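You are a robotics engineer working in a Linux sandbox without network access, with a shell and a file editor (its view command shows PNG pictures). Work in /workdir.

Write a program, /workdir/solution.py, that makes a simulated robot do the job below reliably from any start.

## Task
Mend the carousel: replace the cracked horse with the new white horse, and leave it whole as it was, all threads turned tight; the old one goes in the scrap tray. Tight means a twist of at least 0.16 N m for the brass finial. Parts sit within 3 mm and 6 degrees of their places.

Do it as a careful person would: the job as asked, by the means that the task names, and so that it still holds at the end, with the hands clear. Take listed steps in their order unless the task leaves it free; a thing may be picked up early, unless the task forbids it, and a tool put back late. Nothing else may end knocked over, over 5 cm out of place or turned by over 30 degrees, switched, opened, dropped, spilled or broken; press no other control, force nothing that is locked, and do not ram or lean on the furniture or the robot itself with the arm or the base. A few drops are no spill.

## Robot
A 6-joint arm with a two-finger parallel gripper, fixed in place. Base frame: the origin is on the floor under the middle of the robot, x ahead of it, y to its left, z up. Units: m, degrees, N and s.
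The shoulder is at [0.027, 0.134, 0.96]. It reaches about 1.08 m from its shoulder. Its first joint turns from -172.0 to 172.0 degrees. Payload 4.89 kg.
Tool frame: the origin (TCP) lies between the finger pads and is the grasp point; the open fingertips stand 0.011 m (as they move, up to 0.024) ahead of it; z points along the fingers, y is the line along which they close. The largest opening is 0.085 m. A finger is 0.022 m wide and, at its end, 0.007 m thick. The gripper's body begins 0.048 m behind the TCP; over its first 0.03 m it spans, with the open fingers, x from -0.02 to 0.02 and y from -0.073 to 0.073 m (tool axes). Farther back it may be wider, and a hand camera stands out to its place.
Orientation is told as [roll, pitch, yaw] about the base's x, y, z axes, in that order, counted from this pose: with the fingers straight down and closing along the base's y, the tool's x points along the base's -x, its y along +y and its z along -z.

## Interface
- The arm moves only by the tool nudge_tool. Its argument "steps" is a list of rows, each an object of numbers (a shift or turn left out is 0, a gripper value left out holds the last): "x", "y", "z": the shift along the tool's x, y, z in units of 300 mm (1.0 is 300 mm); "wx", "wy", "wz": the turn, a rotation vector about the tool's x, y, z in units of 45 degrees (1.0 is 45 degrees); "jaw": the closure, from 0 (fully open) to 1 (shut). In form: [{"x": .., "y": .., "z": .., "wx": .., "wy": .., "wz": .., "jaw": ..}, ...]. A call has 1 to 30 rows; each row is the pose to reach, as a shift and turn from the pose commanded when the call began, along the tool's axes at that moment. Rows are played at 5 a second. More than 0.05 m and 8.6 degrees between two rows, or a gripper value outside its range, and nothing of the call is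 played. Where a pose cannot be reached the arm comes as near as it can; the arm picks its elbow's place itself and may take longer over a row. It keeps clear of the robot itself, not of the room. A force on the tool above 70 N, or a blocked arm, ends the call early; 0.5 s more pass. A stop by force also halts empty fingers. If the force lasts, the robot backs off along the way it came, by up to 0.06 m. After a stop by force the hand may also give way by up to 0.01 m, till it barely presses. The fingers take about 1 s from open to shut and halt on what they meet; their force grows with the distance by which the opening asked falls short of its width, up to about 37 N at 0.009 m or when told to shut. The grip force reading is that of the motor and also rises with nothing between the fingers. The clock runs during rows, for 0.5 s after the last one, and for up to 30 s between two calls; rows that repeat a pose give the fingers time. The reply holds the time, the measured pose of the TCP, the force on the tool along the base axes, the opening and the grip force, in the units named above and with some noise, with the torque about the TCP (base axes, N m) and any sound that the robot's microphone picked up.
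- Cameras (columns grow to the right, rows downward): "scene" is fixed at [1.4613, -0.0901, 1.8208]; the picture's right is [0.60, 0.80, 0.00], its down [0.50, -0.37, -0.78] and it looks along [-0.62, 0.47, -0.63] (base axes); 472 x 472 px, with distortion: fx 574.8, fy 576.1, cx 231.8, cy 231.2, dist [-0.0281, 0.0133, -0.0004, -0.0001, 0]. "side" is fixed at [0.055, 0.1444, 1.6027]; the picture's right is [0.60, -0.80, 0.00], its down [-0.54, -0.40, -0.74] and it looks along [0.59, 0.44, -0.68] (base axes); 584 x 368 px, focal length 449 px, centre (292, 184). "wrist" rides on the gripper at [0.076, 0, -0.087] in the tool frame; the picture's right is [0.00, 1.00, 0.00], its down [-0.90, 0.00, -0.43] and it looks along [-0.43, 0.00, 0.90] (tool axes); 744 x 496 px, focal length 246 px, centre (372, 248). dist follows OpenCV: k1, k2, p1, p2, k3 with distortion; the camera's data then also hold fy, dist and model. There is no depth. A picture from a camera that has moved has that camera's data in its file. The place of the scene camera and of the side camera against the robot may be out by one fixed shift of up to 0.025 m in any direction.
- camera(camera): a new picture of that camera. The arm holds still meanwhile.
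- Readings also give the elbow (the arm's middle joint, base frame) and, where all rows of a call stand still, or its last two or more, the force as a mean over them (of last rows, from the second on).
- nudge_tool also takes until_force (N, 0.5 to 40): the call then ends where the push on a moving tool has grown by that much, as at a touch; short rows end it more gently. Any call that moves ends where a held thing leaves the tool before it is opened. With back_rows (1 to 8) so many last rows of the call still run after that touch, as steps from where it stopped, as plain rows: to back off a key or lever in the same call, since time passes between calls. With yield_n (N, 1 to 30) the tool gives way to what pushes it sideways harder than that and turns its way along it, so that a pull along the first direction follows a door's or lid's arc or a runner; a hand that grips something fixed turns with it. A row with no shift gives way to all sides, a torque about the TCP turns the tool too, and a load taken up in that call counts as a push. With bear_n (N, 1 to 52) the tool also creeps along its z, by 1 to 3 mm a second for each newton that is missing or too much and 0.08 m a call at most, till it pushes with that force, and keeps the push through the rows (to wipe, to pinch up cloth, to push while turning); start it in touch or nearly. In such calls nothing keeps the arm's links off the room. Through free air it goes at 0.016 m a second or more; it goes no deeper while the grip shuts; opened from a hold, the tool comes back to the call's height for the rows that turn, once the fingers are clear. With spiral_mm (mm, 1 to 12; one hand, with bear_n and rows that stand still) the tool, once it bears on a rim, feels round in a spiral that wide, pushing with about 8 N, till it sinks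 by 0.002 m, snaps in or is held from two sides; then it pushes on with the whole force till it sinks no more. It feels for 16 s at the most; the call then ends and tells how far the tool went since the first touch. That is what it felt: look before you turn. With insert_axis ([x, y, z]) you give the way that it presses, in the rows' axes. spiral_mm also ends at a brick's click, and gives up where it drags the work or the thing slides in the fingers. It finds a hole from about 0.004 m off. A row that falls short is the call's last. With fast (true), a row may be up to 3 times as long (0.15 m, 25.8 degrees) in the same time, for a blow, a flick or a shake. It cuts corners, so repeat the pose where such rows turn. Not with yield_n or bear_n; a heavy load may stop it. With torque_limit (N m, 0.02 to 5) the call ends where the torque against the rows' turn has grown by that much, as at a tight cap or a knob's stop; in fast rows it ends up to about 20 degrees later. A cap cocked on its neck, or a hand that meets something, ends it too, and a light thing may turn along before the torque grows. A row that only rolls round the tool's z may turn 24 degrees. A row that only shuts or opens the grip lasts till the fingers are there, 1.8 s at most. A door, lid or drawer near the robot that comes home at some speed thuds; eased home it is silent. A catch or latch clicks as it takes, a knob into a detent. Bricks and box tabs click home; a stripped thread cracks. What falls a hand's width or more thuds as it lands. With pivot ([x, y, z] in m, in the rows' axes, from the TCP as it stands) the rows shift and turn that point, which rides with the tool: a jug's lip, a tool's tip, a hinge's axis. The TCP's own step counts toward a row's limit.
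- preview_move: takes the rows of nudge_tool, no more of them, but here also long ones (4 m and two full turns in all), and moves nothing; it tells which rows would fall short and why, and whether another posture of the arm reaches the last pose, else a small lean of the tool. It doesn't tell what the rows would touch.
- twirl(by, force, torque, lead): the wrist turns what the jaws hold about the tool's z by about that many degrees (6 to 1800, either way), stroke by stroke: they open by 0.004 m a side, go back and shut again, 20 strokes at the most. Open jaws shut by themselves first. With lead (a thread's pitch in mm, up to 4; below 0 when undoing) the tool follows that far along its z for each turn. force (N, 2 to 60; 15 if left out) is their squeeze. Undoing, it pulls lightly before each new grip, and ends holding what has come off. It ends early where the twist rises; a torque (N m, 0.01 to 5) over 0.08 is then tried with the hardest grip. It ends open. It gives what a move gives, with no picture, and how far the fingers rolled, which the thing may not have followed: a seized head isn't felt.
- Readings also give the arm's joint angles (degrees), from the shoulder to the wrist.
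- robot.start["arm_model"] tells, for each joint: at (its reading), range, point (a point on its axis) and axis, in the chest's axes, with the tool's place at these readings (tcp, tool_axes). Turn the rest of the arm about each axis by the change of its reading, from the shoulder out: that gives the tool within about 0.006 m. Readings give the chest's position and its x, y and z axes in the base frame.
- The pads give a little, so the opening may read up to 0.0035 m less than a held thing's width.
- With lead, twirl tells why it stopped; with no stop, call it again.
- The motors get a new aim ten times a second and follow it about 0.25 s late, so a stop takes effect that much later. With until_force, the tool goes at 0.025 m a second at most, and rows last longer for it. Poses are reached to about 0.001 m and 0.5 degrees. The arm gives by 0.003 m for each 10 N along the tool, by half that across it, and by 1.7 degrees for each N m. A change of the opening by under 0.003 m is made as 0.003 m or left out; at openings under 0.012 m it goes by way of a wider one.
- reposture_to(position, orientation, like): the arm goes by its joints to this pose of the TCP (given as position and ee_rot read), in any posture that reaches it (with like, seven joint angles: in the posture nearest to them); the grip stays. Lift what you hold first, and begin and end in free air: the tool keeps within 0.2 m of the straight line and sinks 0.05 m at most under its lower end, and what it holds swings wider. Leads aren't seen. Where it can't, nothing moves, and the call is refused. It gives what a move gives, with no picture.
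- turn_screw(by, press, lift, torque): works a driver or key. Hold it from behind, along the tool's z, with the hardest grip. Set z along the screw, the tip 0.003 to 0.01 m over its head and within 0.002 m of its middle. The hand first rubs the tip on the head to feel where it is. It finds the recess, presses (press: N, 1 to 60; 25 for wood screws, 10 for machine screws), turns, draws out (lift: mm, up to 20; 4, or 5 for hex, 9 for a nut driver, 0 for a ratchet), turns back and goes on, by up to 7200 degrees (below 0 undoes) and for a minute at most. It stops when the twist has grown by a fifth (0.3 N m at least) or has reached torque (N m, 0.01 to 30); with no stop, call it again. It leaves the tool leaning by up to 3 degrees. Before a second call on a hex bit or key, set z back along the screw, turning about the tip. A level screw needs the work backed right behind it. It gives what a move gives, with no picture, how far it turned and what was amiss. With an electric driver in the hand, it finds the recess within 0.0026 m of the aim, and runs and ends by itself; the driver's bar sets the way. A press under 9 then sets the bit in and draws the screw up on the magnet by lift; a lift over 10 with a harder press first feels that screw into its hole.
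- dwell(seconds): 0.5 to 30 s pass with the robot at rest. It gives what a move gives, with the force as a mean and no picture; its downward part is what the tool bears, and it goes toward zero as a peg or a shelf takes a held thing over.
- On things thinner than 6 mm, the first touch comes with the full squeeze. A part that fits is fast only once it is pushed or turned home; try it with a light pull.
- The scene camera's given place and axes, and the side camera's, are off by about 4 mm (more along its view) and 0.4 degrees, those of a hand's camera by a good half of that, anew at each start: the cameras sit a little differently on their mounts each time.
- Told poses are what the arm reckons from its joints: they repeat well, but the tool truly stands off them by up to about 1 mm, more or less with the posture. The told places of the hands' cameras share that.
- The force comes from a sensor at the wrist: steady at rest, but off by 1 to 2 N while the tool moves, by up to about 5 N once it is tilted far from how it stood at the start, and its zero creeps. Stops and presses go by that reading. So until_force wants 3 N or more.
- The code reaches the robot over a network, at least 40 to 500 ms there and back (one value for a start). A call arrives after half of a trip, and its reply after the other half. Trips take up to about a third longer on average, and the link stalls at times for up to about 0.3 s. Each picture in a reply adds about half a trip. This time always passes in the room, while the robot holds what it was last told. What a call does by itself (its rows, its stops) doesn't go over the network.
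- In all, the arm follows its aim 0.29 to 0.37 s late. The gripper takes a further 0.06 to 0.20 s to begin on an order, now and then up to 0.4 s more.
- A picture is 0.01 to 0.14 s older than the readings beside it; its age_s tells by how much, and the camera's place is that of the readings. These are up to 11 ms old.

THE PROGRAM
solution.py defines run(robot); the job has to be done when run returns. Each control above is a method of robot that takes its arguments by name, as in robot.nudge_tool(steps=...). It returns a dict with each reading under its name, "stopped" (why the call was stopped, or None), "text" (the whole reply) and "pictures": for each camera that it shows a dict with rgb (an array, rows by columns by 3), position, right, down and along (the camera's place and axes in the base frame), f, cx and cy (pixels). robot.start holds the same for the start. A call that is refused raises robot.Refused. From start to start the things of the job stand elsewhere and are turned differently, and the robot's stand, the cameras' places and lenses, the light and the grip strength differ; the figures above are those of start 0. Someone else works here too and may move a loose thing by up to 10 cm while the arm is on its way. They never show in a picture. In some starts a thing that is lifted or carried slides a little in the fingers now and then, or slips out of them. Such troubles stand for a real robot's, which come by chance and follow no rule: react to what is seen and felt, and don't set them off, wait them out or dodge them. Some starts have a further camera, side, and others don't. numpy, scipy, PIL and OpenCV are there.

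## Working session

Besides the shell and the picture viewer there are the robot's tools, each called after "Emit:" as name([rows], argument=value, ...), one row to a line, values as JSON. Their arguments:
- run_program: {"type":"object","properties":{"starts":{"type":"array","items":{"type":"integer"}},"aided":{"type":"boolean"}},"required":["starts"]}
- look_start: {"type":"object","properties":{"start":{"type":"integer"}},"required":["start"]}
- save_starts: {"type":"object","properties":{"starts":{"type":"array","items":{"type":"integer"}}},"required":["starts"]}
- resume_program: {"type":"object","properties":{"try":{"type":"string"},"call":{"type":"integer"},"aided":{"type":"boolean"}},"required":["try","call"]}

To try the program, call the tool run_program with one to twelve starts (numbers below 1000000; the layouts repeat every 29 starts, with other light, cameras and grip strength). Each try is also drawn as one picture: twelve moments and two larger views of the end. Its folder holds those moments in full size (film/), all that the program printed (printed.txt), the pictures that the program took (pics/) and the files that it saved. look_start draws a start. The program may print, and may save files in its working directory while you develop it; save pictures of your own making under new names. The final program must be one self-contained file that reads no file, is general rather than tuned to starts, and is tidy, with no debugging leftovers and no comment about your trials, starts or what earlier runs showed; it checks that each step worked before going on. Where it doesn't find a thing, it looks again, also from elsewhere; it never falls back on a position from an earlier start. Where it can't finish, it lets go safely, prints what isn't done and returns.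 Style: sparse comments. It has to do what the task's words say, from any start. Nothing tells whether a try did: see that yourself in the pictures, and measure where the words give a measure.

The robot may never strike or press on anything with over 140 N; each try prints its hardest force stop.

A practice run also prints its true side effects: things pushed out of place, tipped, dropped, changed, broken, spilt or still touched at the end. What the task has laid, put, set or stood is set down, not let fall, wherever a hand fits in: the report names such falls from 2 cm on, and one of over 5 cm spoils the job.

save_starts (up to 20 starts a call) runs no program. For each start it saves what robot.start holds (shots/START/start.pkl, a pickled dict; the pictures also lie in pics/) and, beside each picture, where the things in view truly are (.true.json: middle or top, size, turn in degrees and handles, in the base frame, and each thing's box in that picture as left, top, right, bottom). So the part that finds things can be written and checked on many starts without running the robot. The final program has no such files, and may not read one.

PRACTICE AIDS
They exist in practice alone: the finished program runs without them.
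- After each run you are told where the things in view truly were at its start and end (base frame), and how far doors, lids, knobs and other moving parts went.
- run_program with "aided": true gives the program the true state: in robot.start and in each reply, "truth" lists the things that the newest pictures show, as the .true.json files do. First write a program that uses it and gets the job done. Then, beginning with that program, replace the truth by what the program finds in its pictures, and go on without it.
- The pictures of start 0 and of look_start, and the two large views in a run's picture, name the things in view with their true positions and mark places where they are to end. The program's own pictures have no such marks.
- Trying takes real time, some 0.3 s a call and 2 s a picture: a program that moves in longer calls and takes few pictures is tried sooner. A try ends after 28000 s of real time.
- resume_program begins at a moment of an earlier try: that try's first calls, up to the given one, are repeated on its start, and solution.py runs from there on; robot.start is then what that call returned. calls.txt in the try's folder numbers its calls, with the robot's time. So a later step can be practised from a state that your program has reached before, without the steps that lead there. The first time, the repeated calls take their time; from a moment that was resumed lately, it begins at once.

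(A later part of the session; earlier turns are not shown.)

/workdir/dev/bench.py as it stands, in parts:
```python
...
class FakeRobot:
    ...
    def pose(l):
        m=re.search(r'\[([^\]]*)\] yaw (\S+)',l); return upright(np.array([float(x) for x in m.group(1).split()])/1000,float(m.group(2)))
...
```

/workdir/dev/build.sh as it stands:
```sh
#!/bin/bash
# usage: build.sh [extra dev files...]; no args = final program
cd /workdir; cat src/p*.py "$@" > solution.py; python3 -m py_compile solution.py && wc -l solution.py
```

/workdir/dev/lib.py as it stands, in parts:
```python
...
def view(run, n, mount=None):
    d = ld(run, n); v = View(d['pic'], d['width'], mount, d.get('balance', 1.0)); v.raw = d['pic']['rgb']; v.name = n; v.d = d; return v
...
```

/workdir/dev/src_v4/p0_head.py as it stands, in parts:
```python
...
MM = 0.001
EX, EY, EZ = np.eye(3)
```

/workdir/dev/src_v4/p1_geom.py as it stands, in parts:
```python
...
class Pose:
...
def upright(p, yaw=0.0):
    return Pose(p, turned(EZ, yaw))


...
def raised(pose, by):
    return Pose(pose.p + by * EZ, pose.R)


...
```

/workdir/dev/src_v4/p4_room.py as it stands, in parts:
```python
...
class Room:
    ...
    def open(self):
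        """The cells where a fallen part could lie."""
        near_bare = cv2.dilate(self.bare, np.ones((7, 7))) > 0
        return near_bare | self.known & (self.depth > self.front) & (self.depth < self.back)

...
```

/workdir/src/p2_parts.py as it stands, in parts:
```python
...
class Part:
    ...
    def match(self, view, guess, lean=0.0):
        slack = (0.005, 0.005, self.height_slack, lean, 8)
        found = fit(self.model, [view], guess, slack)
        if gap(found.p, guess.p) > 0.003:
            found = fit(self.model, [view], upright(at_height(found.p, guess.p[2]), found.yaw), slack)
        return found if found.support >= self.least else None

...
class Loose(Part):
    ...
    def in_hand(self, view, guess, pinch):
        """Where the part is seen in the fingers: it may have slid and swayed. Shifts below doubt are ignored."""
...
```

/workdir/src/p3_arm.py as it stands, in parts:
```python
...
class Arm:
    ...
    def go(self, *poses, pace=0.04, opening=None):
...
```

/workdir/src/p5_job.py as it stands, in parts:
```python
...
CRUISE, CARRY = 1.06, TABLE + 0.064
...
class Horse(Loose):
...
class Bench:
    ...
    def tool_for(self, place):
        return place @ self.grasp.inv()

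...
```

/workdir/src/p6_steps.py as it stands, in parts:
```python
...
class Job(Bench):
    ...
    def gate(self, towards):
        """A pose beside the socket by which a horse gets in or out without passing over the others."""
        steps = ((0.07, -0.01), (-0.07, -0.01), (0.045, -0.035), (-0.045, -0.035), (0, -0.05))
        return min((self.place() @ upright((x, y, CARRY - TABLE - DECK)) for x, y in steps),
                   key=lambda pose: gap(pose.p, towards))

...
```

```bash
cd /workdir && f=runs/038_start2009/printed.txt; a=$(grep -n "LOOK v23" $f | cut -d: -f1); b=$(grep -n "LOOK v39" $f | cut -d: -f1); sed -n "${a},${b}p" $f | sed 's/; the commanded.*//' | cut -c1-210; python3 - <<'E'
import pickle
for k in range(18,48):
    d=pickle.load(open('/workdir/runs/038_start2009/v%02d.pkl'%k,'rb'))
    t=[(x.get('centre',x.get('top')),x.get('yaw')) for x in d['truth'] if x['name']=='scrap tray']
    print(k,d['who'][:22],t[:1],end=' | ')
E
```

```text
LOOK v23 #91 155.1 find_cracked.look [0.5136, 0.566, 1.0398] [0.1, -20.3, 89.7]
SPOT carousel v23 [513.8 636.7 799.7] yaw -18.3 lean 0.0 sup 0.81  TRUE [0.514, 0.636, 0.899] yaw -18.0 tilt 0 z [0.8, 0.998]
  #92 158.3 scrap_old.take_old.in_socket.sight.travel.go [0.4878, 0.5601, 0.9701] [0.0, -35.0, 71.6] F[-0.7, -0.4, 2.1] T-0.03 w0.0195 g0 q6 -32  
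LOOK v24 #93 158.3 scrap_old.take_old.in_socket.sight.look [0.4878, 0.5601, 0.9701] [0.0, -35.0, 71.6]
SPOT carousel v24 [513.6 636.5 799.8] yaw -18.6 lean 0.0 sup 0.86  TRUE [0.514, 0.636, 0.899] yaw -18.0 tilt 0 z [0.8, 0.998]
MATCH cracked horse [497.8 589.3 840.6] yaw -18.3 lean 0.3 sup 0.74 guess [497.7 589.1 840.8] yaw -18.6 lean 0.0 sup -1.00  TRUE [0.499, 0.589, 0.891] yaw -18.0 tilt 0 z [0.841, 0.942]
  #94 159.6 scrap_old.take_old.grip.settle.go [0.4897, 0.5627, 0.9664] [0.0, -35.0, 71.7] F[-0.7, -0.5, 1.5] T-0.03 w0.0195 g0 q6 -32  
  #95 160.7 scrap_old.take_old.grip.settle.go [0.4897, 0.5627, 0.9664] [0.0, -35.0, 71.6] F[-0.8, -0.5, 1.5] T-0.05 w0.0195 g0 q6 -32  
  #96 161.8 scrap_old.take_old.grip.settle.go [0.4888, 0.5629, 0.9655] [0.0, -35.0, 71.6] F[-0.3, -0.1, 1.6] T-0.02 w0.0195 g0 q6 -32  
  #97 163.9 scrap_old.take_old.grip.touch [0.4937, 0.579, 0.9409] [0.0, -35.0, 71.7] F[-0.4, -0.4, 1.6] T-0.01 w0.0195 g0 q6 -31  
  #98 165.0 scrap_old.take_old.grip.settle.go [0.4949, 0.5786, 0.941] [0.0, -35.0, 71.6] F[-1.0, -0.5, 1.8] T-0.05 w0.0195 g0 q6 -31  
  #99 166.1 scrap_old.take_old.grip.settle.go [0.4949, 0.5786, 0.941] [0.0, -35.0, 71.6] F[-0.6, -0.8, 1.6] T-0.02 w0.0195 g0 q6 -31  
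  #100 167.3 scrap_old.take_old.grip.settle.go [0.4949, 0.5786, 0.941] [0.0, -35.0, 71.6] F[-1.1, -0.5, 1.7] T-0.07 w0.0195 g0 q6 -31  
  #101 168.6 scrap_old.take_old.grip.jaws [0.4949, 0.5786, 0.941] [0.0, -35.0, 71.6] F[-1.06, -0.48, 1.8] T-0.04 w0.0040 g29 q6 -31  
  #102 170.3 scrap_old.take_old.go [0.4948, 0.5787, 0.9647] [0.0, -35.0, 71.7] F[0.0, -0.6, 1.0] T0.01 w0.0040 g30 q6 -31  
LOOK v25 #103 170.3 scrap_old.take_old.look [0.4948, 0.5787, 0.9647] [0.0, -35.0, 71.7]
HAND cracked horse UNSEEN [497.9 589.4 864.3] yaw -18.2 lean 0.2 sup -1.00 moved None  TRUE [0.499, 0.589, 0.896] yaw -19.0 tilt 0 z [0.845, 0.947]
  #104 173.0 scrap_old.take_old.go [0.4411, 0.5602, 0.9647] [0.0, -35.0, 71.7] F[0.1, -0.7, 0.7] T0.02 w0.0040 g30 q6 -29  
  #105 175.4 scrap_old.carry.go [0.3042, 0.5057, 0.9451] [-0.1, -35.0, 71.6] F[-0.4, -0.2, 0.1] T-0.03 w0.0000 g28 q6 -24 stopped in row 9: the held thing left the tool 
Could not lay the cracked horse in the tray: stopped in row 9: the held thing left the tool
  #106 178.0 recover.feel [0.3043, 0.5057, 0.945] [0.0, -35.0, 71.7] F[0.04, -0.23, 0.33] T0.00 w0.0000 g27 q6 -24  
  #107 179.5 recover.go [0.3044, 0.506, 0.9652] [0.0, -35.0, 71.6] F[-0.1, -0.9, 1.2] T0.02 w0.0000 g28 q6 -24  
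LOOK v26 #108 179.5 recover.look [0.3044, 0.506, 0.9652] [0.0, -35.0, 71.6]
  #109 181.5 scrap_old.take_old.locate.close_ups.travel.go [0.2984, 0.4987, 0.9189] [-0.1, -10.1, 64.2] F[0.7, 0.0, 0.9] T0.03 w0.0452 g0 q6 -15  
LOOK v27 #110 181.5 scrap_old.take_old.locate.close_ups.look [0.2984, 0.4987, 0.9189] [-0.1, -10.1, 64.2]
  #111 186.3 scrap_old.take_old.locate.close_ups.travel.go [0.3182, 0.5007, 0.9181] [-0.1, -10.0, 124.4] F[0.2, 0.2, 0.4] T0.00 w0.0452 g0 q6 -80  
LOOK v28 #112 186.3 scrap_old.take_old.locate.close_ups.look [0.3182, 0.5007, 0.9181] [-0.1, -10.0, 124.4]
  #113 192.8 scrap_old.take_old.locate.close_ups.travel.go [0.2888, 0.5154, 0.9185] [-0.1, -9.9, 4.5] F[0.7, 0.2, 1.8] T0.01 w0.0452 g0 q6 51  
LOOK v29 #114 192.8 scrap_old.take_old.locate.close_ups.look [0.2888, 0.5154, 0.9185] [-0.1, -9.9, 4.5]
SIGHTINGS cracked horse ['v27', 'v28', 'v29'] near [307. 516. 810.] 0.67 [372. 536. 825.] lean 113 course -128 | 0.67 [372. 536. 825.] lean 113 course -128  TRUE [0.373, 0.535, 0.826] yaw -57.0 tilt 113 z [0.78
  #115 202.0 scrap_old.take_old.pick_up.travel.go [0.3371, 0.4915, 0.8586] [-0.3, -30.2, 51.9] F[-0.1, -1.1, 1.4] T0.05 w0.0180 g0 q6 -6  
  #116 203.1 scrap_old.take_old.pick_up.grip.settle.go [0.3371, 0.4915, 0.8587] [0.3, -30.0, 51.7] F[0.0, -0.6, 1.5] T0.03 w0.0180 g0 q6 -6  
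  #117 204.2 scrap_old.take_old.pick_up.grip.settle.go [0.3371, 0.4915, 0.8587] [0.3, -30.0, 51.7] F[0.0, -0.7, 1.7] T0.05 w0.0180 g0 q6 -6  
  #118 205.3 scrap_old.take_old.pick_up.grip.settle.go [0.3367, 0.4901, 0.8586] [0.3, -30.0, 51.7] F[-0.7, -0.6, 0.9] T-0.01 w0.0180 g0 q6 -6  
  #119 207.6 scrap_old.take_old.pick_up.grip.touch [0.346, 0.5028, 0.8324] [-0.3, -30.1, 51.9] F[-0.1, 0.3, 1.7] T-0.01 w0.0180 g0 q6 -5  
  #120 209.1 scrap_old.take_old.pick_up.grip.jaws [0.346, 0.5027, 0.8324] [-0.3, -30.1, 52.4] F[0.08, -0.04, 1.8] T0.02 w0.0040 g30 q6 -6  
  #121 210.4 scrap_old.take_old.pick_up.go [0.346, 0.5029, 0.8443] [-0.3, -30.1, 52.4] F[0.2, -0.1, 0.5] T0.01 w0.0040 g30 q6 -6  
  #122 212.5 scrap_old.carry.go [0.2852, 0.4881, 0.8757] [-0.3, -30.1, 52.4] F[-0.23, -0.49, 0.61] T0.00 w0.0040 g30 q6 -2  
LOOK v30 #123 212.5 scrap_old.look [0.2852, 0.4881, 0.8757] [-0.3, -30.1, 52.4]
HAND cracked horse UNSEEN [339.6 558.5 888.2] yaw -55.9 lean 112.7 sup -1.00 moved None  TRUE [0.312, 0.522, 0.855] yaw -38.0 tilt 92 z [0.846, 0.864]
SPOT tray v30 NOT FOUND  TRUE [0.333, 0.51, 0.804] yaw -9.0 tilt None z None
  #124 217.8 scrap_old.search.travel.go [0.4437, 0.539, 1.1703] [0.0, 0.0, 74.8] F[-0.17, 0.04, 0.52] T0.00 w0.0040 g30 q6 -32  
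LOOK v31 #125 217.8 scrap_old.search [0.4437, 0.539, 1.1703] [0.0, 0.0, 74.8]
SPOT tray v31 [333.2 510.2 800. ] yaw -8.6 lean 0.0 sup 0.73  TRUE [0.333, 0.51, 0.804] yaw -9.0 tilt None z None
  #126 223.6 scrap_old.carry.go [0.3269, 0.4872, 0.8958] [0.0, 0.0, 74.8] F[0.15, -0.34, 0.24] T-0.01 w0.0040 g30 q6 -28  
LOOK v32 #127 223.6 scrap_old.look [0.3269, 0.4872, 0.8958] [0.0, 0.0, 74.8]
HAND cracked horse UNSEEN [348.7 567.6 862. ] yaw -9.0 lean 82.6 sup -1.00 moved None  TRUE [0.336, 0.517, 0.868] yaw -15.0 tilt 79 z [0.851, 0.884]
SPOT tray v32 [280.6 470.3 798.8] yaw -0.6 lean 0.0 sup 0.67  TRUE [0.28, 0.47, 0.804] yaw -1.0 tilt None z None
  #128 227.3 scrap_old.carry.go [0.2747, 0.4472, 0.8955] [0.0, 0.0, 74.8] F[-0.08, -0.13, 0.55] T0.00 w0.0040 g30 q6 -26  
LOOK v33 #129 227.3 scrap_old.look [0.2747, 0.4472, 0.8955] [0.0, 0.0, 74.8]
HAND cracked horse UNSEEN [296.5 527.6 861.7] yaw -9.0 lean 82.6 sup -1.00 moved None  TRUE [0.284, 0.477, 0.867] yaw -15.0 tilt 79 z [0.85, 0.884]
SPOT tray v33 [280.5 470.  799. ] yaw -0.6 lean 0.0 sup 0.86  TRUE [0.28, 0.47, 0.804] yaw -1.0 tilt None z None
LAY cracked horse [227.  495.1 807.1] yaw 64.8 lean 80.0 sup -1.00 course -25
  #130 233.0 scrap_old.lay.carry.go [0.3084, 0.4731, 0.8645] [39.6, 4.2, 149.9] F[0.8, 1.1, 0.7] T-0.03 w0.0040 g29 q6 -94  
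LOOK v34 #131 233.0 scrap_old.lay.look [0.3084, 0.4731, 0.8645] [39.6, 4.2, 149.9]
HAND cracked horse UNSEEN [227.4 495.1 832.5] yaw 64.7 lean 80.1 sup -1.00 moved None  TRUE [0.274, 0.473, 0.84] yaw 57.0 tilt 78 z [0.804, 0.875]
  #132 235.6 scrap_old.lay.go [0.3073, 0.4729, 0.8534] [39.6, 4.2, 149.9] F[0.6, 1.7, 1.0] T0.02 w0.0040 g30 q6 -94  
  #133 238.1 scrap_old.lay.touch [0.3079, 0.4732, 0.8399] [39.5, 4.1, 149.9] F[0.8, 1.8, 0.9] T0.02 w0.0040 g29 q6 -94 stopped in row 9: TOUCH 
  #134 239.4 scrap_old.lay.release.jaws [0.3079, 0.4732, 0.8399] [39.5, 4.1, 149.9] F[0.65, 1.64, 0.46] T0.03 w0.0180 g0 q6 -94  
  #135 240.9 scrap_old.lay.release.go [0.3159, 0.4908, 0.8635] [39.5, 4.1, 149.9] F[0.8, 1.8, -0.5] T0.00 w0.0180 g0 q6 -93  
  #136 245.5 scrap_old.locate.close_ups.travel.go [0.2911, 0.4545, 0.918] [0.1, -9.7, 125.1] F[0.2, 0.0, 0.6] T0.00 w0.0447 g0 q6 -82  
LOOK v35 #137 245.5 scrap_old.locate.close_ups.look [0.2911, 0.4545, 0.918] [0.1, -9.7, 125.1]
  #138 250.4 scrap_old.locate.close_ups.travel.go [0.2722, 0.4536, 0.9185] [-0.2, -9.7, 64.9] F[0.4, 0.4, 0.3] T0.01 w0.0447 g0 q6 -17  
LOOK v36 #139 250.4 scrap_old.locate.close_ups.look [0.2722, 0.4536, 0.9185] [-0.2, -9.7, 64.9]
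  #140 255.2 scrap_old.locate.close_ups.travel.go [0.2612, 0.4682, 0.9185] [-0.1, -10.0, 5.1] F[0.8, 0.6, 0.8] T0.00 w0.0447 g0 q6 50  
LOOK v37 #141 255.2 scrap_old.locate.close_ups.look [0.2612, 0.4682, 0.9185] [-0.1, -10.0, 5.1]
SIGHTINGS cracked horse ['v35', 'v36', 'v37'] near [280. 470. 810.] 0.80 [273. 480. 811.] lean 90 course -28 | 0.80 [273. 480. 811.] lean 90 course -28  TRUE [0.273, 0.48, 0.811] yaw 62.0 tilt 90 z [0.804, 0.81
  #142 263.5 fit_new.take_new.sight.travel.go [0.6408, 0.4383, 1.0206] [0.0, -14.9, 57.1] F[-0.2, 0.2, 0.9] T-0.01 w0.0180 g0 q6 -33  
LOOK v38 #143 263.5 fit_new.take_new.sight.look [0.6408, 0.4383, 1.0206] [0.0, -14.9, 57.1]
SPOT block v38 [689.7 473.5 800. ] yaw -2.8 lean 0.0 sup 0.81  TRUE [0.689, 0.474, 0.808] yaw -3.0 tilt 0 z [0.8, 0.816]
  #144 266.6 fit_new.take_new.sight.travel.go [0.6884, 0.4516, 0.9397] [-0.2, -24.9, 87.4] F[-0.1, -0.4, 1.1] T0.00 w0.0180 g0 q6 -67  
LOOK v39 #145 266.6 fit_new.take_new.sight.look [0.6884, 0.4516, 0.9397] [-0.2, -24.9, 87.4]
18 remove_canopy.take_can [([0.305, 0.515, 0.804], 0.0)] | 19 remove_canopy.take_can [([0.305, 0.515, 0.804], 0.0)] | 20 remove_canopy.look [([0.305, 0.515, 0.804], 0.0)] | 21 remove_canopy.lay.look [([0.305, 0.515, 0.804], 0.0)] | 22 remove_canopy.look [([0.305, 0.515, 0.804], 0.0)] | 23 find_cracked.look [([0.305, 0.515, 0.804], 0.0)] | 24 scrap_old.take_old.in_ [([0.305, 0.515, 0.804], 0.0)] | 25 scrap_old.take_old.loo [([0.305, 0.515, 0.804], 0.0)] | 26 recover.look [([0.308, 0.516, 0.804], 0.0)] | 27 scrap_old.take_old.loc [([0.308, 0.516, 0.804], 0.0)] | 28 scrap_old.take_old.loc [([0.308, 0.516, 0.804], 0.0)] | 29 scrap_old.take_old.loc [([0.308, 0.516, 0.804], 0.0)] | 30 scrap_old.look [([0.333, 0.51, 0.804], -9.0)] | 31 scrap_old.search [([0.333, 0.51, 0.804], -9.0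)] | 32 scrap_old.look [([0.28, 0.47, 0.804], -1.0)] | 33 scrap_old.look [([0.28, 0.47, 0.804], -1.0)] | 34 scrap_old.lay.look [([0.28, 0.47, 0.804], -1.0)] | 35 scrap_old.locate.close [([0.282, 0.48, 0.804], -1.0)] | 36 scrap_old.locate.close [([0.282, 0.48, 0.804], -1.0)] | 37 scrap_old.locate.close [([0.282, 0.48, 0.804], -1.0)] | 38 fit_new.take_new.sight [([0.282, 0.48, 0.804], -1.0)] | 39 fit_new.take_new.sight [([0.282, 0.48, 0.804], -1.0)] | 40 fit_new.look [([0.282, 0.48, 0.804], -1.0)] | 41 fit_new.look [([0.282, 0.48, 0.804], -1.0)] | 42 fit_new.look [([0.282, 0.48, 0.804], -1.0)] | 43 fit_new.seat.look [([0.282, 0.48, 0.804], -1.0)] | 44 fit_new.seat.look [([0.282, 0.48, 0.804], -1.0)] | 45 fit_new.in_socket.sigh [([0.282, 0.48, 0.804], -1.0)] | 46 close_canopy.take_cano [([0.282, 0.48, 0.804], -1.0)] | 47 close_canopy.take_cano [([0.282, 0.48, 0.804], -1.0)] | 
```

View /workdir/runs/038_start2009/film.png

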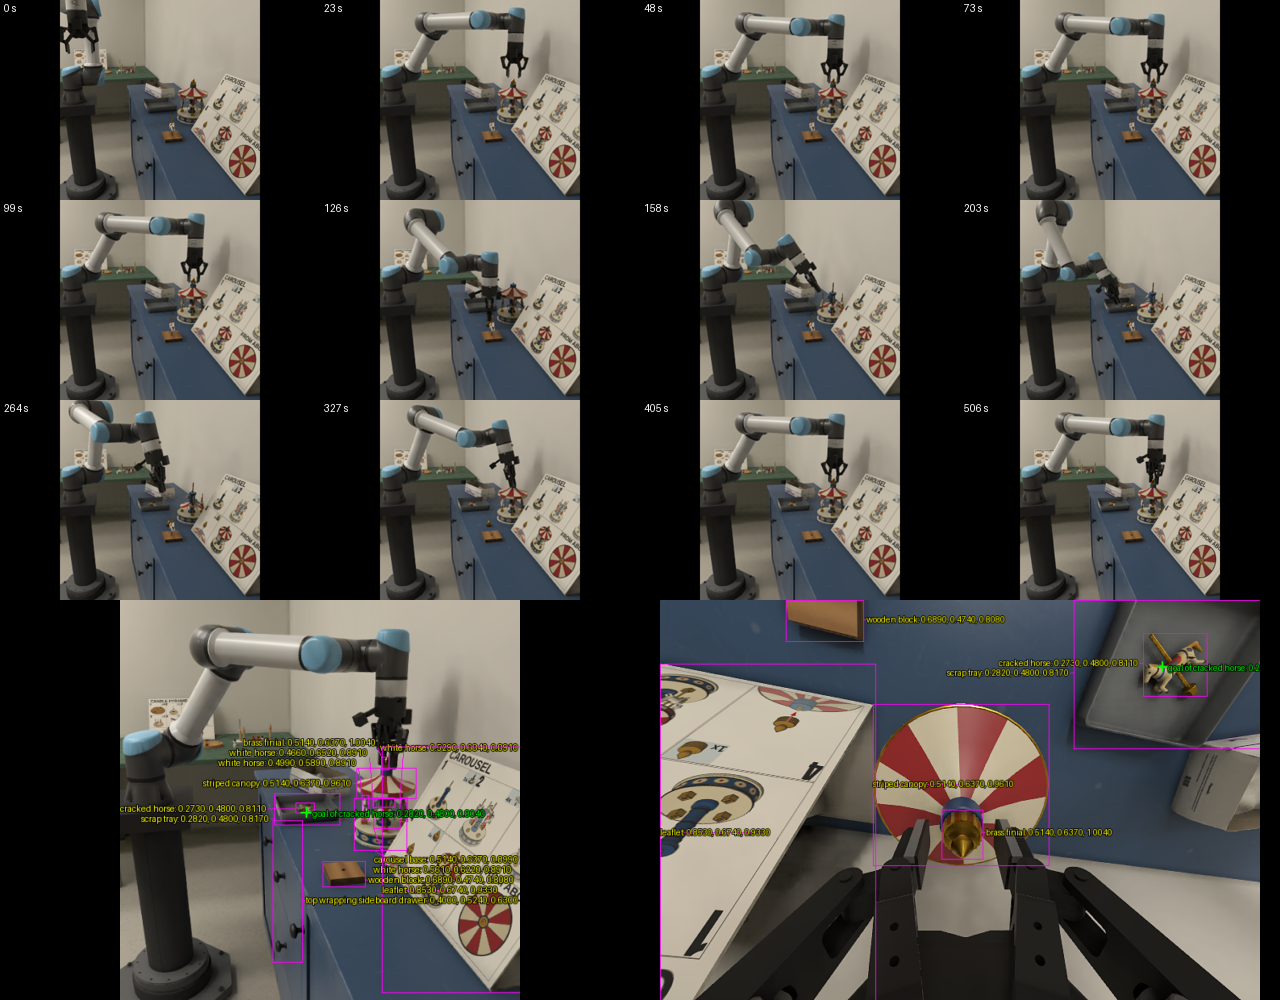

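```bash
cd /workdir && python3 - <<'E'
from dev.ed import sub
sub(2,"    grain, doubt, trust, sways, askews, fallen = 1, 0.0, 0.45, (), (0, 25, -25), False\n",
      "    grain, doubt, trust, fallen = 1, 0.0, 0.45, False\n    slides, sways, askews = (3, 6, 10, 13), (), (0, 25, -25)\n")
sub(2,"product(sways, sways, (0.003, 0.006, 0.01, 0.013))","product(sways, sways, MM * np.array(self.slides))")
sub(5,"    footprint, trust, sways, askews = 0.04, 0.57, (-10, -5, 0, 5, 10), (0, 25, -25, 45, -45)\n",
      "    footprint, trust = 0.04, 0.57\n    slides, sways, askews = (3, 6, 10, 13, 17, 21), (-10, -5, 0, 5, 10), (0, 25, -25, 45, -45)\n")
sub(6,"            arm.go(self.tool_for(self.gate(self.tray.pose.p)), pace=0.03)\n",
      "            arm.go(raised(arm.aim, CARRY - old.pose.p[2]), self.tool_for(self.gate(self.tray.pose.p)), pace=0.03)\n")
E
cat > dev/inhand3.py <<'E'
import sys,re,time; sys.path.insert(0,'/workdir')
from dev.lib import *
h=Horse('h',horse_model); n=0; diff=0
for f in sorted(glob.glob('/workdir/runs/03[68]_start*/printed.txt')):
    run=f.split('/')[-2]; L=open(f).read().split('\n')
    for a,b in zip(L,L[1:]):
        m=re.match(r'HAND (?:cracked|new) horse (UNSEEN )?\[(.*?)\] yaw (\S+) lean (\S+) sup (\S+) moved (None|\[.*?\])(.*)',b)
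        if not m or not a.startswith('LOOK') or float(m[4])>3: continue
        name=a.split()[1]; d=ld(run,name); v=view(run,name,d['mount'])
        p=np.array(m[2].split(),float)*MM-(0 if m[1] else np.array(m[6][1:-1].split(),float)*MM)
        g=upright(p,float(m[3])); t0=time.time()
        r=h.in_hand(v,g,Pose(d['p'],d['R'])(0.02*EZ)); n+=1
        old=None if m[1] else np.array(m[2].split(),float)*MM
        if (r is None)!=(old is None) or r is not None and np.linalg.norm(r.p-old)>0.001:
            print(run,name,'old',old,'new',r and ps(r),m[7],'%.1fs'%(time.time()-t0))
print(n)
E
timeout 570 python3 dev/inhand3.py
```

```text
038_start2009 v25 old None new [497.49 589.27 844.61] yaw -18.30 lean 0.68 sup 0.82   TRUE [0.499, 0.589, 0.896] yaw -19.0 tilt 0 z [0.845, 0.947] 0.1s
131
```

```bash
cd /workdir && dev/build.sh && python3 dev/lint.py; rm -rf dev/src_v5; cp -r src dev/src_v5; cp solution.py dev/final_039.py
```

```text
1953 solution.py
unused run
attrs stored never loaded set()
```

Emit:
run_program(starts=[3011,3012,3013,3014,3015,3016,3017,3018,3019,3020,3021,3022])

```text
start 3011: the program ran to its end; ended at 449 s after 249 calls; force stops 0; side effects: none; picture: runs/039_start3011/film.png
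truly, at the start (base frame, m): carousel base middle [0.6, 0.625, 0.899], turned 6.0 degrees; white horse middle [0.797, 0.559, 0.855], turned 28.0 degrees; white horse middle [0.649, 0.631, 0.891], turned 96.0 degrees; white horse middle [0.593, 0.675, 0.891], turned -174.0 degrees; white horse middle [0.55, 0.619, 0.891], turned -84.0 degrees; striped canopy middle [0.6, 0.625, 0.961], turned 6.0 degrees; brass finial middle [0.6, 0.625, 1.004], turned 6.0 degrees; cracked horse middle [0.606, 0.575, 0.891], turned 6.0 degrees; scrap tray top [0.405, 0.615, 0.804], turned 0.0 degrees; tissue box middle [0.149, 0.679, 0.836], turned 18.0 degrees
truly, at the end (base frame, m): carousel base middle [0.6, 0.625, 0.899], turned 6.0 degrees; white horse middle [0.606, 0.575, 0.891], turned 6.0 degrees; white horse middle [0.649, 0.631, 0.891], turned 96.0 degrees; white horse middle [0.594, 0.674, 0.891], turned -174.0 degrees; white horse middle [0.55, 0.619, 0.891], turned -84.0 degrees; striped canopy middle [0.6, 0.624, 0.961], turned 6.0 degrees; brass finial middle [0.6, 0.625, 1.004], turned 60.0 degrees; cracked horse middle [0.414, 0.617, 0.811], turned 108.0 degrees; scrap tray top [0.405, 0.615, 0.804], turned 0.0 degrees; scrap tray middle [0.405, 0.615, 0.817], turned 0.0 degrees
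truly, parts that move: top wrapping sideboard drawer slides from 0 (shut) to 308 (open) mm: 0 at the start, 0 to 0 on the way, 0 at the end
The carousel is mended.

start 3012: the program ran to its end; ended at 503 s after 277 calls; force stops 0; side effects: none; picture: runs/039_start3012/film.png
truly, at the start (base frame, m): carousel base middle [0.516, 0.598, 0.899], turned 42.0 degrees; white horse middle [0.703, 0.551, 0.855], turned -8.0 degrees; white horse middle [0.553, 0.632, 0.891], turned 132.0 degrees; white horse middle [0.479, 0.564, 0.891], turned -48.0 degrees; striped canopy middle [0.516, 0.598, 0.961], turned 42.0 degrees; brass finial middle [0.516, 0.598, 1.004], turned 42.0 degrees; cracked horse middle [0.55, 0.562, 0.891], turned 42.0 degrees; scrap tray top [0.305, 0.565, 0.804], turned 0.0 degrees; scrap tray middle [0.305, 0.565, 0.817], turned 0.0 degrees
truly, at the end (base frame, m): carousel base middle [0.516, 0.598, 0.899], turned 42.0 degrees; white horse middle [0.551, 0.562, 0.891], turned 42.0 degrees; white horse middle [0.553, 0.632, 0.891], turned 132.0 degrees; white horse middle [0.48, 0.564, 0.891], turned -48.0 degrees; striped canopy middle [0.516, 0.597, 0.961], turned 42.0 degrees; brass finial middle [0.516, 0.598, 1.004], turned 112.0 degrees; cracked horse middle [0.302, 0.557, 0.811], turned -16.0 degrees; scrap tray top [0.305, 0.565, 0.804], turned 0.0 degrees; scrap tray middle [0.305, 0.565, 0.817], turned 0.0 degrees; wooden block middle [0.702, 0.551, 0.808], turned -8.0 degrees
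truly, parts that move: top wrapping sideboard drawer slides from 0 (shut) to 308 (open) mm: 0 at the start, 0 to 0 on the way, 0 at the end
Could not screw the finial tight: stopped in row 4: the held thing left the tool; the commanded pose is now the measured one.
The carousel is mended.

start 3013: the program ran to its end; ended at 486 s after 250 calls; force stops 0; side effects: none; picture: runs/039_start3013/film.png
truly, at the start (base frame, m): carousel base middle [0.468, 0.673, 0.899], turned 0.0 degrees; white horse middle [0.68, 0.614, 0.855], turned 14.0 degrees; white horse middle [0.518, 0.674, 0.891], turned 90.0 degrees; white horse middle [0.468, 0.723, 0.891], turned 180.0 degrees; white horse middle [0.418, 0.672, 0.891], turned -90.0 degrees; striped canopy middle [0.468, 0.673, 0.961], turned 0.0 degrees; brass finial middle [0.468, 0.673, 1.004], turned 0.0 degrees; cracked horse middle [0.469, 0.623, 0.891], turned 0.0 degrees; scrap tray top [0.255, 0.665, 0.804], turned 0.0 degrees
truly, at the end (base frame, m): carousel base middle [0.468, 0.673, 0.899], turned 0.0 degrees; white horse middle [0.469, 0.623, 0.891], turned -1.0 degrees; white horse middle [0.518, 0.674, 0.891], turned 90.0 degrees; white horse middle [0.468, 0.723, 0.891], turned 180.0 degrees; white horse middle [0.418, 0.672, 0.891], turned -90.0 degrees; striped canopy middle [0.468, 0.674, 0.961], turned -1.0 degrees; brass finial middle [0.468, 0.673, 1.004], turned 64.0 degrees; cracked horse middle [0.248, 0.66, 0.811], turned -59.0 degrees; scrap tray top [0.255, 0.665, 0.804], turned 0.0 degrees; scrap tray middle [0.255, 0.665, 0.817], turned 0.0 degrees
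truly, parts that move: top wrapping sideboard drawer slides from 0 (shut) to 308 (open) mm: 0 at the start, 0 to 0 on the way, 0 at the end; middle wrapping sideboard drawer slides from 0 (shut) to 308 (open) mm: 0 at the start, 0 to 0 on the way, 0 at the end
The carousel is mended.

start 3014: the program ran to its end; ended at 560 s after 306 calls; force stops 0; side effects: none; picture: runs/039_start3014/film.png
truly, at the start (base frame, m): carousel base middle [0.464, 0.634, 0.899], turned 19.0 degrees; white horse middle [0.651, 0.534, 0.855], turned -2.0 degrees; white horse middle [0.511, 0.651, 0.891], turned 109.0 degrees; white horse middle [0.447, 0.681, 0.891], turned -161.0 degrees; white horse middle [0.417, 0.616, 0.891], turned -71.0 degrees; striped canopy middle [0.464, 0.634, 0.961], turned 19.0 degrees; brass finial middle [0.464, 0.634, 1.004], turned 19.0 degrees; cracked horse middle [0.481, 0.587, 0.891], turned 19.0 degrees; scrap tray top [0.255, 0.615, 0.804], turned 0.0 degrees
truly, at the end (base frame, m): carousel base middle [0.465, 0.633, 0.899], turned 19.0 degrees; white horse middle [0.482, 0.585, 0.891], turned 18.0 degrees; white horse middle [0.512, 0.65, 0.891], turned 109.0 degrees; white horse middle [0.448, 0.68, 0.891], turned -161.0 degrees; white horse middle [0.418, 0.616, 0.891], turned -71.0 degrees; striped canopy middle [0.465, 0.632, 0.961], turned 19.0 degrees; brass finial middle [0.465, 0.633, 1.004], turned 90.0 degrees; cracked horse middle [0.251, 0.608, 0.811], turned -19.0 degrees; scrap tray top [0.255, 0.614, 0.804], turned 0.0 degrees; scrap tray middle [0.255, 0.614, 0.817], turned 0.0 degrees; wooden block middle [0.65, 0.534, 0.808], turned -2.0 degrees
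truly, parts that move: top wrapping sideboard drawer slides from 0 (shut) to 308 (open) mm: 0 at the start, 0 to 0 on the way, 0 at the end
The carousel is mended.

start 3015: the program ran to its end; ended at 476 s after 247 calls; force stops 0; side effects: none; picture: runs/039_start3015/film.png
truly, at the start (base frame, m): carousel base middle [0.538, 0.506, 0.899], turned 2.0 degrees; white horse middle [0.712, 0.447, 0.855], turned 19.0 degrees; white horse middle [0.587, 0.509, 0.891], turned 92.0 degrees; white horse middle [0.534, 0.556, 0.891], turned -178.0 degrees; white horse middle [0.488, 0.503, 0.891], turned -88.0 degrees; striped canopy middle [0.538, 0.506, 0.961], turned 2.0 degrees; brass finial middle [0.538, 0.506, 1.004], turned 2.0 degrees; cracked horse middle [0.541, 0.456, 0.891], turned 2.0 degrees; scrap tray top [0.355, 0.515, 0.804], turned 0.0 degrees
truly, at the end (base frame, m): carousel base middle [0.538, 0.506, 0.899], turned 3.0 degrees; white horse middle [0.542, 0.456, 0.891], turned 3.0 degrees; white horse middle [0.588, 0.51, 0.891], turned 93.0 degrees; white horse middle [0.535, 0.556, 0.891], turned -177.0 degrees; white horse middle [0.488, 0.503, 0.891], turned -87.0 degrees; striped canopy middle [0.539, 0.506, 0.961], turned 2.0 degrees; brass finial middle [0.538, 0.506, 1.004], turned 73.0 degrees; cracked horse middle [0.355, 0.505, 0.811], turned -17.0 degrees; scrap tray top [0.355, 0.515, 0.804], turned 0.0 degrees; scrap tray middle [0.355, 0.515, 0.817], turned 0.0 degrees; wooden block middle [0.71, 0.446, 0.808], turned 19.0 degrees
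truly, parts that move: top wrapping sideboard drawer slides from 0 (shut) to 308 (open) mm: 0 at the start, 0 to 0 on the way, 0 at the end
The carousel is mended.

start 3016: the program ran to its end; ended at 566 s after 286 calls; force stops 1, the hardest at 70 N; side effects: none; picture: runs/039_start3016/film.png
truly, at the start (base frame, m): carousel base middle [0.573, 0.685, 0.899], turned -23.0 degrees; white horse middle [0.722, 0.509, 0.855], turned -32.0 degrees; white horse middle [0.619, 0.666, 0.891], turned 67.0 degrees; white horse middle [0.591, 0.732, 0.891], turned 157.0 degrees; white horse middle [0.526, 0.704, 0.891], turned -113.0 degrees; striped canopy middle [0.573, 0.685, 0.961], turned -23.0 degrees; brass finial middle [0.573, 0.685, 1.004], turned -23.0 degrees; cracked horse middle [0.554, 0.639, 0.891], turned -23.0 degrees; scrap tray top [0.355, 0.565, 0.804], turned 0.0 degrees
truly, at the end (base frame, m): carousel base middle [0.573, 0.686, 0.899], turned -23.0 degrees; white horse middle [0.554, 0.639, 0.891], turned -24.0 degrees; white horse middle [0.619, 0.667, 0.891], turned 67.0 degrees; white horse middle [0.591, 0.732, 0.891], turned 157.0 degrees; white horse middle [0.527, 0.704, 0.891], turned -113.0 degrees; striped canopy middle [0.574, 0.686, 0.961], turned -22.0 degrees; brass finial middle [0.573, 0.686, 1.004], turned 60.0 degrees; cracked horse middle [0.352, 0.558, 0.811], turned -20.0 degrees; scrap tray top [0.355, 0.565, 0.804], turned 0.0 degrees; scrap tray middle [0.355, 0.565, 0.817], turned 0.0 degrees; wooden block middle [0.721, 0.51, 0.808], turned -32.0 degrees
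truly, parts that move: top wrapping sideboard drawer slides from 0 (shut) to 308 (open) mm: 0 at the start, 0 to 0 on the way, 0 at the end; middle wrapping sideboard drawer slides from 0 (shut) to 308 (open) mm: 0 at the start, 0 to 0 on the way, 0 at the end
Could not screw the finial tight: stopped in row 14: the force on the tool passed its limit at 70 N (the readings are from after the stop); the commanded pose is now the measured one.
The carousel is mended.

start 3017: the program ran to its end; ended at 619 s after 326 calls; force stops 0; side effects: none; picture: runs/039_start3017/film.png
truly, at the start (base frame, m): carousel base middle [0.474, 0.638, 0.899], turned 10.0 degrees; white horse middle [0.664, 0.503, 0.855], turned 13.0 degrees; white horse middle [0.523, 0.647, 0.891], turned 100.0 degrees; white horse middle [0.465, 0.687, 0.891], turned -170.0 degrees; white horse middle [0.425, 0.629, 0.891], turned -80.0 degrees; striped canopy middle [0.474, 0.638, 0.961], turned 10.0 degrees; brass finial middle [0.474, 0.638, 1.004], turned 10.0 degrees; cracked horse middle [0.483, 0.589, 0.891], turned 10.0 degrees; scrap tray top [0.255, 0.565, 0.804], turned 0.0 degrees
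truly, at the end (base frame, m): carousel base middle [0.474, 0.638, 0.899], turned 10.0 degrees; white horse middle [0.483, 0.588, 0.891], turned 10.0 degrees; white horse middle [0.523, 0.647, 0.891], turned 100.0 degrees; white horse middle [0.465, 0.687, 0.891], turned -170.0 degrees; white horse middle [0.425, 0.628, 0.891], turned -80.0 degrees; striped canopy middle [0.474, 0.638, 0.961], turned 10.0 degrees; brass finial middle [0.474, 0.638, 1.004], turned 47.0 degrees; cracked horse middle [0.252, 0.559, 0.811], turned -28.0 degrees; scrap tray top [0.255, 0.565, 0.804], turned 0.0 degrees; scrap tray middle [0.255, 0.565, 0.817], turned 0.0 degrees; wooden block middle [0.663, 0.503, 0.808], turned 13.0 degrees
truly, parts that move: top wrapping sideboard drawer slides from 0 (shut) to 308 (open) mm: 0 at the start, 0 to 0 on the way, 0 at the end; middle wrapping sideboard drawer slides from 0 (shut) to 308 (open) mm: 0 at the start, 0 to 0 on the way, 0 at the end
The carousel is mended.

start 3018: the program ran to its end; ended at 706 s after 294 calls; force stops 0; side effects: none; picture: runs/039_start3018/film.png
truly, at the start (base frame, m): carousel base middle [0.567, 0.539, 0.899], turned 7.0 degrees; white horse middle [0.731, 0.474, 0.855], turned 33.0 degrees; white horse middle [0.616, 0.546, 0.891], turned 97.0 degrees; white horse middle [0.56, 0.589, 0.891], turned -173.0 degrees; white horse middle [0.517, 0.532, 0.891], turned -83.0 degrees; striped canopy middle [0.567, 0.539, 0.961], turned 7.0 degrees; brass finial middle [0.567, 0.539, 1.004], turned 7.0 degrees; cracked horse middle [0.574, 0.49, 0.891], turned 7.0 degrees; scrap tray top [0.355, 0.515, 0.804], turned 0.0 degrees
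truly, at the end (base frame, m): carousel base middle [0.567, 0.539, 0.899], turned 7.0 degrees; white horse middle [0.731, 0.474, 0.855], turned 33.0 degrees; white horse middle [0.616, 0.546, 0.891], turned 97.0 degrees; white horse middle [0.56, 0.589, 0.891], turned -173.0 degrees; white horse middle [0.517, 0.532, 0.891], turned -83.0 degrees; striped canopy middle [0.502, 0.7, 0.827], turned 17.0 degrees; brass finial middle [0.381, 0.669, 0.815], turned 75.0 degrees; cracked horse middle [0.352, 0.508, 0.811], turned -33.0 degrees; scrap tray top [0.355, 0.515, 0.804], turned 0.0 degrees; scrap tray middle [0.355, 0.515, 0.817], turned 0.0 degrees; wooden block middle [0.73, 0.473, 0.808], turned 33.0 degrees
truly, parts that move: top wrapping sideboard drawer slides from 0 (shut) to 308 (open) mm: 0 at the start, 0 to 0 on the way, 0 at the end; middle wrapping sideboard drawer slides from 0 (shut) to 308 (open) mm: 0 at the start, 0 to 0 on the way, 0 at the end
Could not fit the new horse: the new horse is not found.
Could not fit the new horse: the new horse is not found.
Not done: fit the new horse; put the canopy back; screw the finial tight.

start 3019: the program ran to its end; ended at 443 s after 246 calls; force stops 0; side effects: none; picture: runs/039_start3019/film.png
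truly, at the start (base frame, m): carousel base middle [0.535, 0.653, 0.899], turned -1.0 degrees; white horse middle [0.747, 0.613, 0.855], turned -30.0 degrees; white horse middle [0.585, 0.653, 0.891], turned 89.0 degrees; white horse middle [0.535, 0.703, 0.891], turned 179.0 degrees; white horse middle [0.485, 0.653, 0.891], turned -91.0 degrees; striped canopy middle [0.535, 0.653, 0.961], turned -1.0 degrees; brass finial middle [0.535, 0.653, 1.004], turned -1.0 degrees; cracked horse middle [0.535, 0.603, 0.891], turned -1.0 degrees; scrap tray top [0.305, 0.665, 0.804], turned 0.0 degrees
truly, at the end (base frame, m): carousel base middle [0.535, 0.653, 0.899], turned -1.0 degrees; white horse middle [0.535, 0.603, 0.891], turned -2.0 degrees; white horse middle [0.585, 0.653, 0.891], turned 89.0 degrees; white horse middle [0.535, 0.703, 0.891], turned 179.0 degrees; white horse middle [0.485, 0.653, 0.891], turned -91.0 degrees; striped canopy middle [0.535, 0.653, 0.961], turned -1.0 degrees; brass finial middle [0.535, 0.653, 1.004], turned 66.0 degrees; cracked horse middle [0.297, 0.668, 0.811], turned -120.0 degrees; scrap tray top [0.305, 0.665, 0.804], turned 0.0 degrees; scrap tray middle [0.305, 0.665, 0.817], turned 0.0 degrees
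truly, parts that move: top wrapping sideboard drawer slides from 0 (shut) to 308 (open) mm: 0 at the start, 0 to 0 on the way, 0 at the end; middle wrapping sideboard drawer slides from 0 (shut) to 308 (open) mm: 0 at the start, 0 to 0 on the way, 0 at the end
The carousel is mended.

start 3020: the program ran to its end; ended at 626 s after 311 calls; force stops 0; side effects: none; picture: runs/039_start3020/film.png
truly, at the start (base frame, m): carousel base middle [0.56, 0.641, 0.899], turned -15.0 degrees; white horse middle [0.738, 0.576, 0.855], turned -24.0 degrees; white horse middle [0.609, 0.629, 0.891], turned 75.0 degrees; white horse middle [0.572, 0.69, 0.891], turned 165.0 degrees; white horse middle [0.511, 0.653, 0.891], turned -105.0 degrees; striped canopy middle [0.56, 0.641, 0.961], turned -15.0 degrees; brass finial middle [0.56, 0.641, 1.004], turned -15.0 degrees; cracked horse middle [0.548, 0.592, 0.891], turned -15.0 degrees; scrap tray top [0.355, 0.615, 0.804], turned 0.0 degrees; scrap tray middle [0.355, 0.615, 0.817], turned 0.0 degrees
truly, at the end (base frame, m): carousel base middle [0.56, 0.641, 0.899], turned -15.0 degrees; white horse middle [0.548, 0.592, 0.891], turned -15.0 degrees; white horse middle [0.609, 0.629, 0.891], turned 75.0 degrees; white horse middle [0.572, 0.689, 0.891], turned 166.0 degrees; white horse middle [0.512, 0.652, 0.891], turned -105.0 degrees; striped canopy middle [0.56, 0.64, 0.961], turned -15.0 degrees; brass finial middle [0.56, 0.641, 1.004], turned 53.0 degrees; cracked horse middle [0.347, 0.613, 0.811], turned -53.0 degrees; scrap tray top [0.354, 0.615, 0.804], turned 0.0 degrees; scrap tray middle [0.354, 0.615, 0.817], turned 0.0 degrees; wooden block middle [0.737, 0.576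, 0.808], turned -24.0 degrees
truly, parts that move: top wrapping sideboard drawer slides from 0 (shut) to 308 (open) mm: 0 at the start, 0 to 0 on the way, 0 at the end; middle wrapping sideboard drawer slides from 0 (shut) to 308 (open) mm: 0 at the start, 0 to 0 on the way, 0 at the end
Could not put the canopy back: stopped in row 12: the held thing left the tool; the commanded pose is now the measured one.
The carousel is mended.

start 3021: the program ran to its end; ended at 472 s after 257 calls; force stops 0; side effects: none; picture: runs/039_start3021/film.png
truly, at the start (base frame, m): carousel base middle [0.47, 0.58, 0.899], turned 9.0 degrees; white horse middle [0.62, 0.541, 0.855], turned -11.0 degrees; white horse middle [0.519, 0.588, 0.891], turned 99.0 degrees; white horse middle [0.461, 0.629, 0.891], turned -171.0 degrees; white horse middle [0.421, 0.571, 0.891], turned -81.0 degrees; striped canopy middle [0.47, 0.58, 0.961], turned 9.0 degrees; brass finial middle [0.47, 0.58, 1.004], turned 9.0 degrees; cracked horse middle [0.479, 0.53, 0.891], turned 9.0 degrees; scrap tray top [0.255, 0.565, 0.804], turned 0.0 degrees
truly, at the end (base frame, m): carousel base middle [0.47, 0.579, 0.899], turned 9.0 degrees; white horse middle [0.479, 0.53, 0.891], turned 9.0 degrees; white horse middle [0.519, 0.588, 0.891], turned 99.0 degrees; white horse middle [0.462, 0.628, 0.891], turned -171.0 degrees; white horse middle [0.421, 0.571, 0.891], turned -81.0 degrees; striped canopy middle [0.47, 0.579, 0.961], turned 9.0 degrees; brass finial middle [0.47, 0.579, 1.004], turned 78.0 degrees; cracked horse middle [0.25, 0.557, 0.811], turned -26.0 degrees; scrap tray top [0.255, 0.564, 0.804], turned 0.0 degrees; scrap tray middle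 [0.255, 0.564, 0.817], turned 0.0 degrees; wooden block middle [0.62, 0.542, 0.808], turned -11.0 degrees
truly, parts that move: top wrapping sideboard drawer slides from 0 (shut) to 308 (open) mm: 0 at the start, 0 to 0 on the way, 0 at the end; middle wrapping sideboard drawer slides from 0 (shut) to 308 (open) mm: 0 at the start, 0 to 0 on the way, 0 at the end
The carousel is mended.

start 3022: the program ran to its end; ended at 525 s after 242 calls; force stops 0; side effects: none; picture: runs/039_start3022/film.png
truly, at the start (base frame, m): carousel base middle [0.56, 0.669, 0.899], turned 21.0 degrees; white horse middle [0.628, 0.486, 0.855], turned 3.0 degrees; white horse middle [0.607, 0.688, 0.891], turned 111.0 degrees; white horse middle [0.541, 0.715, 0.891], turned -159.0 degrees; white horse middle [0.514, 0.65, 0.891], turned -69.0 degrees; striped canopy middle [0.56, 0.669, 0.961], turned 21.0 degrees; brass finial middle [0.56, 0.669, 1.004], turned 21.0 degrees; cracked horse middle [0.579, 0.622, 0.891], turned 21.0 degrees; scrap tray top [0.355, 0.565, 0.804], turned 0.0 degrees
truly, at the end (base frame, m): carousel base middle [0.56, 0.669, 0.899], turned 21.0 degrees; white horse middle [0.579, 0.623, 0.891], turned 25.0 degrees; white horse middle [0.607, 0.688, 0.891], turned 111.0 degrees; white horse middle [0.542, 0.716, 0.891], turned -159.0 degrees; white horse middle [0.514, 0.651, 0.891], turned -69.0 degrees; striped canopy middle [0.561, 0.67, 0.961], turned 21.0 degrees; brass finial middle [0.56, 0.669, 1.004], turned 59.0 degrees; cracked horse middle [0.351, 0.557, 0.811], turned -36.0 degrees; scrap tray top [0.355, 0.565, 0.804], turned 0.0 degrees; scrap tray middle [0.355, 0.565, 0.817], turned 0.0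 degrees; wooden block middle [0.627, 0.486, 0.808], turned 3.0 degrees
truly, parts that move: top wrapping sideboard drawer slides from 0 (shut) to 308 (open) mm: 0 at the start, 0 to 0 on the way, 0 at the end; middle wrapping sideboard drawer slides from 0 (shut) to 308 (open) mm: 0 at the start, 0 to 0 on the way, 0 at the end
The carousel is mended.
```

```bash
cd /workdir && ls runs/039_start3018/pics | grep png | sed -n 28,40p | tr '\n' ' '; echo; python3 - <<'E'
import json,glob,numpy as np
for run,lo in (('039_start3018',30),('039_start3016',48)):
    fs=sorted(glob.glob(f'runs/{run}/pics/*wrist.json'))
    for f in fs[lo:lo+(8 if '18' in run[-2:] else 22)]:
        d=json.load(open(f)); print(f.split('/')[-1][:3],np.round(d['position'],3),end='; ')
    print()
E
sed -n '165,235p' runs/039_start3016/calls.txt | awk '{printf "%s:%s %s; ",$1,$2,substr($4,1,3)}'
```

```text
121_wrist.png 127_wrist.png 131_wrist.png 133_wrist.png 141_wrist.png 143_wrist.png 146_wrist.png 148_wrist.png 151_wrist.png 153_wrist.png 155_wrist.png 158_wrist.png 160_wrist.png 
143 [0.247 0.516 0.99 ]; 146 [0.411 0.423 0.991]; 148 [0.627 0.361 1.084]; 151 [0.604 0.502 0.986]; 153 [0.63  0.519 0.991]; 155 [0.64  0.411 0.99 ]; 158 [0.739 0.365 0.991]; 160 [0.466 0.595 0.991]; 
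219 [0.419 0.528 0.989]; 221 [0.496 0.456 0.942]; 224 [0.371 0.627 0.99 ]; 232 [0.37  0.656 0.891]; 239 [0.384 0.657 0.99 ]; 241 [0.324 0.747 0.99 ]; 243 [0.492 0.664 0.99 ]; 246 [0.398 0.687 0.943]; 251 [0.567 0.609 1.121]; 260 [0.643 0.717 1.108]; 268 [0.642 0.717 1.106]; 277 [0.642 0.717 1.106]; 283 [0.642 0.716 1.105]; 290 [0.642 0.717 1.104]; 298 [0.642 0.716 1.104]; 303 [0.642 0.717 1.103]; 309 [0.642 0.717 1.103]; 314 [0.642 0.716 1.102]; 322 [0.575 0.61  1.102]; 
165:299.3 nud; 166:300.9 nud; 167:301.1 cam; 168:304.6 nud; 169:304.8 cam; 170:309.8 nud; 171:310.0 cam; 172:316.5 nud; 173:316.7 cam; 174:325.6 nud; 175:325.8 cam; 176:329.6 nud; 177:329.8 cam; 178:334.1 nud; 179:336.8 dwe; 180:337.9 nud; 181:339.5 nud; 182:341.1 nud; 183:341.3 cam; 184:345.8 nud; 185:346.1 cam; 186:352.2 nud; 187:352.4 cam; 188:375.0 nud; 189:376.2 nud; 190:378.4 nud; 191:380.5 nud; 192:382.1 nud; 193:386.0 nud; 194:386.2 cam; 195:387.6 nud; 196:390.2 nud; 197:391.6 nud; 198:393.2 nud; 199:395.1 nud; 200:395.2 cam; 201:400.2 nud; 202:400.4 cam; 203:406.9 nud; 204:407.1 cam; 205:416.2 nud; 206:416.4 cam; 207:418.8 nud; 208:420.4 nud; 209:422.1 nud; 210:426.1 nud; 211:426.3 cam; 212:427.7 nud; 213:429.0 nud; 214:431.4 nud; 215:434.4 nud; 216:436.0 nud; 217:437.2 nud; 218:440.2 nud; 219:440.4 cam; 220:441.8 nud; 221:443.0 nud; 222:444.2 nud; 223:446.6 nud; 224:449.6 nud; 225:451.7 nud; 226:454.8 nud; 227:455.0 cam; 228:456.4 nud; 229:457.6 nud; 230:458.8 nud; 231:460.4 nud; 232:464.2 nud; 233:465.4 nud; 234:468.5 nud; 235:468.6 cam; 
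```

```bash
cd /workdir && ls runs/039_start3016/pics | grep wrist.png | sed -n 49,60p | tr '\n' ' '; python3 - <<'E'
import cv2,numpy as np,glob
a=cv2.imread('runs/039_start3018/pics/148_wrist.png'); b=cv2.imread('runs/039_start3018/pics/146_wrist.png')
fs=sorted(glob.glob('runs/039_start3016/pics/*wrist.png'))
c=[cv2.imread(fs[k]) for k in (51,52,53,54)]
top=np.hstack([a[::-1,::-1],cv2.resize(a[::-1,::-1][150:350,220:520],(744,496),interpolation=cv2.INTER_CUBIC)])
bot=np.hstack([cv2.resize(x[::-1,::-1],(372,248)) for x in c])
cv2.imwrite('dev/o.png',np.vstack([top,bot]))
E
```

```text
219_wrist.png 221_wrist.png 224_wrist.png 232_wrist.png 239_wrist.png 241_wrist.png 243_wrist.png 246_wrist.png 251_wrist.png 260_wrist.png 268_wrist.png 277_wrist.png 
```

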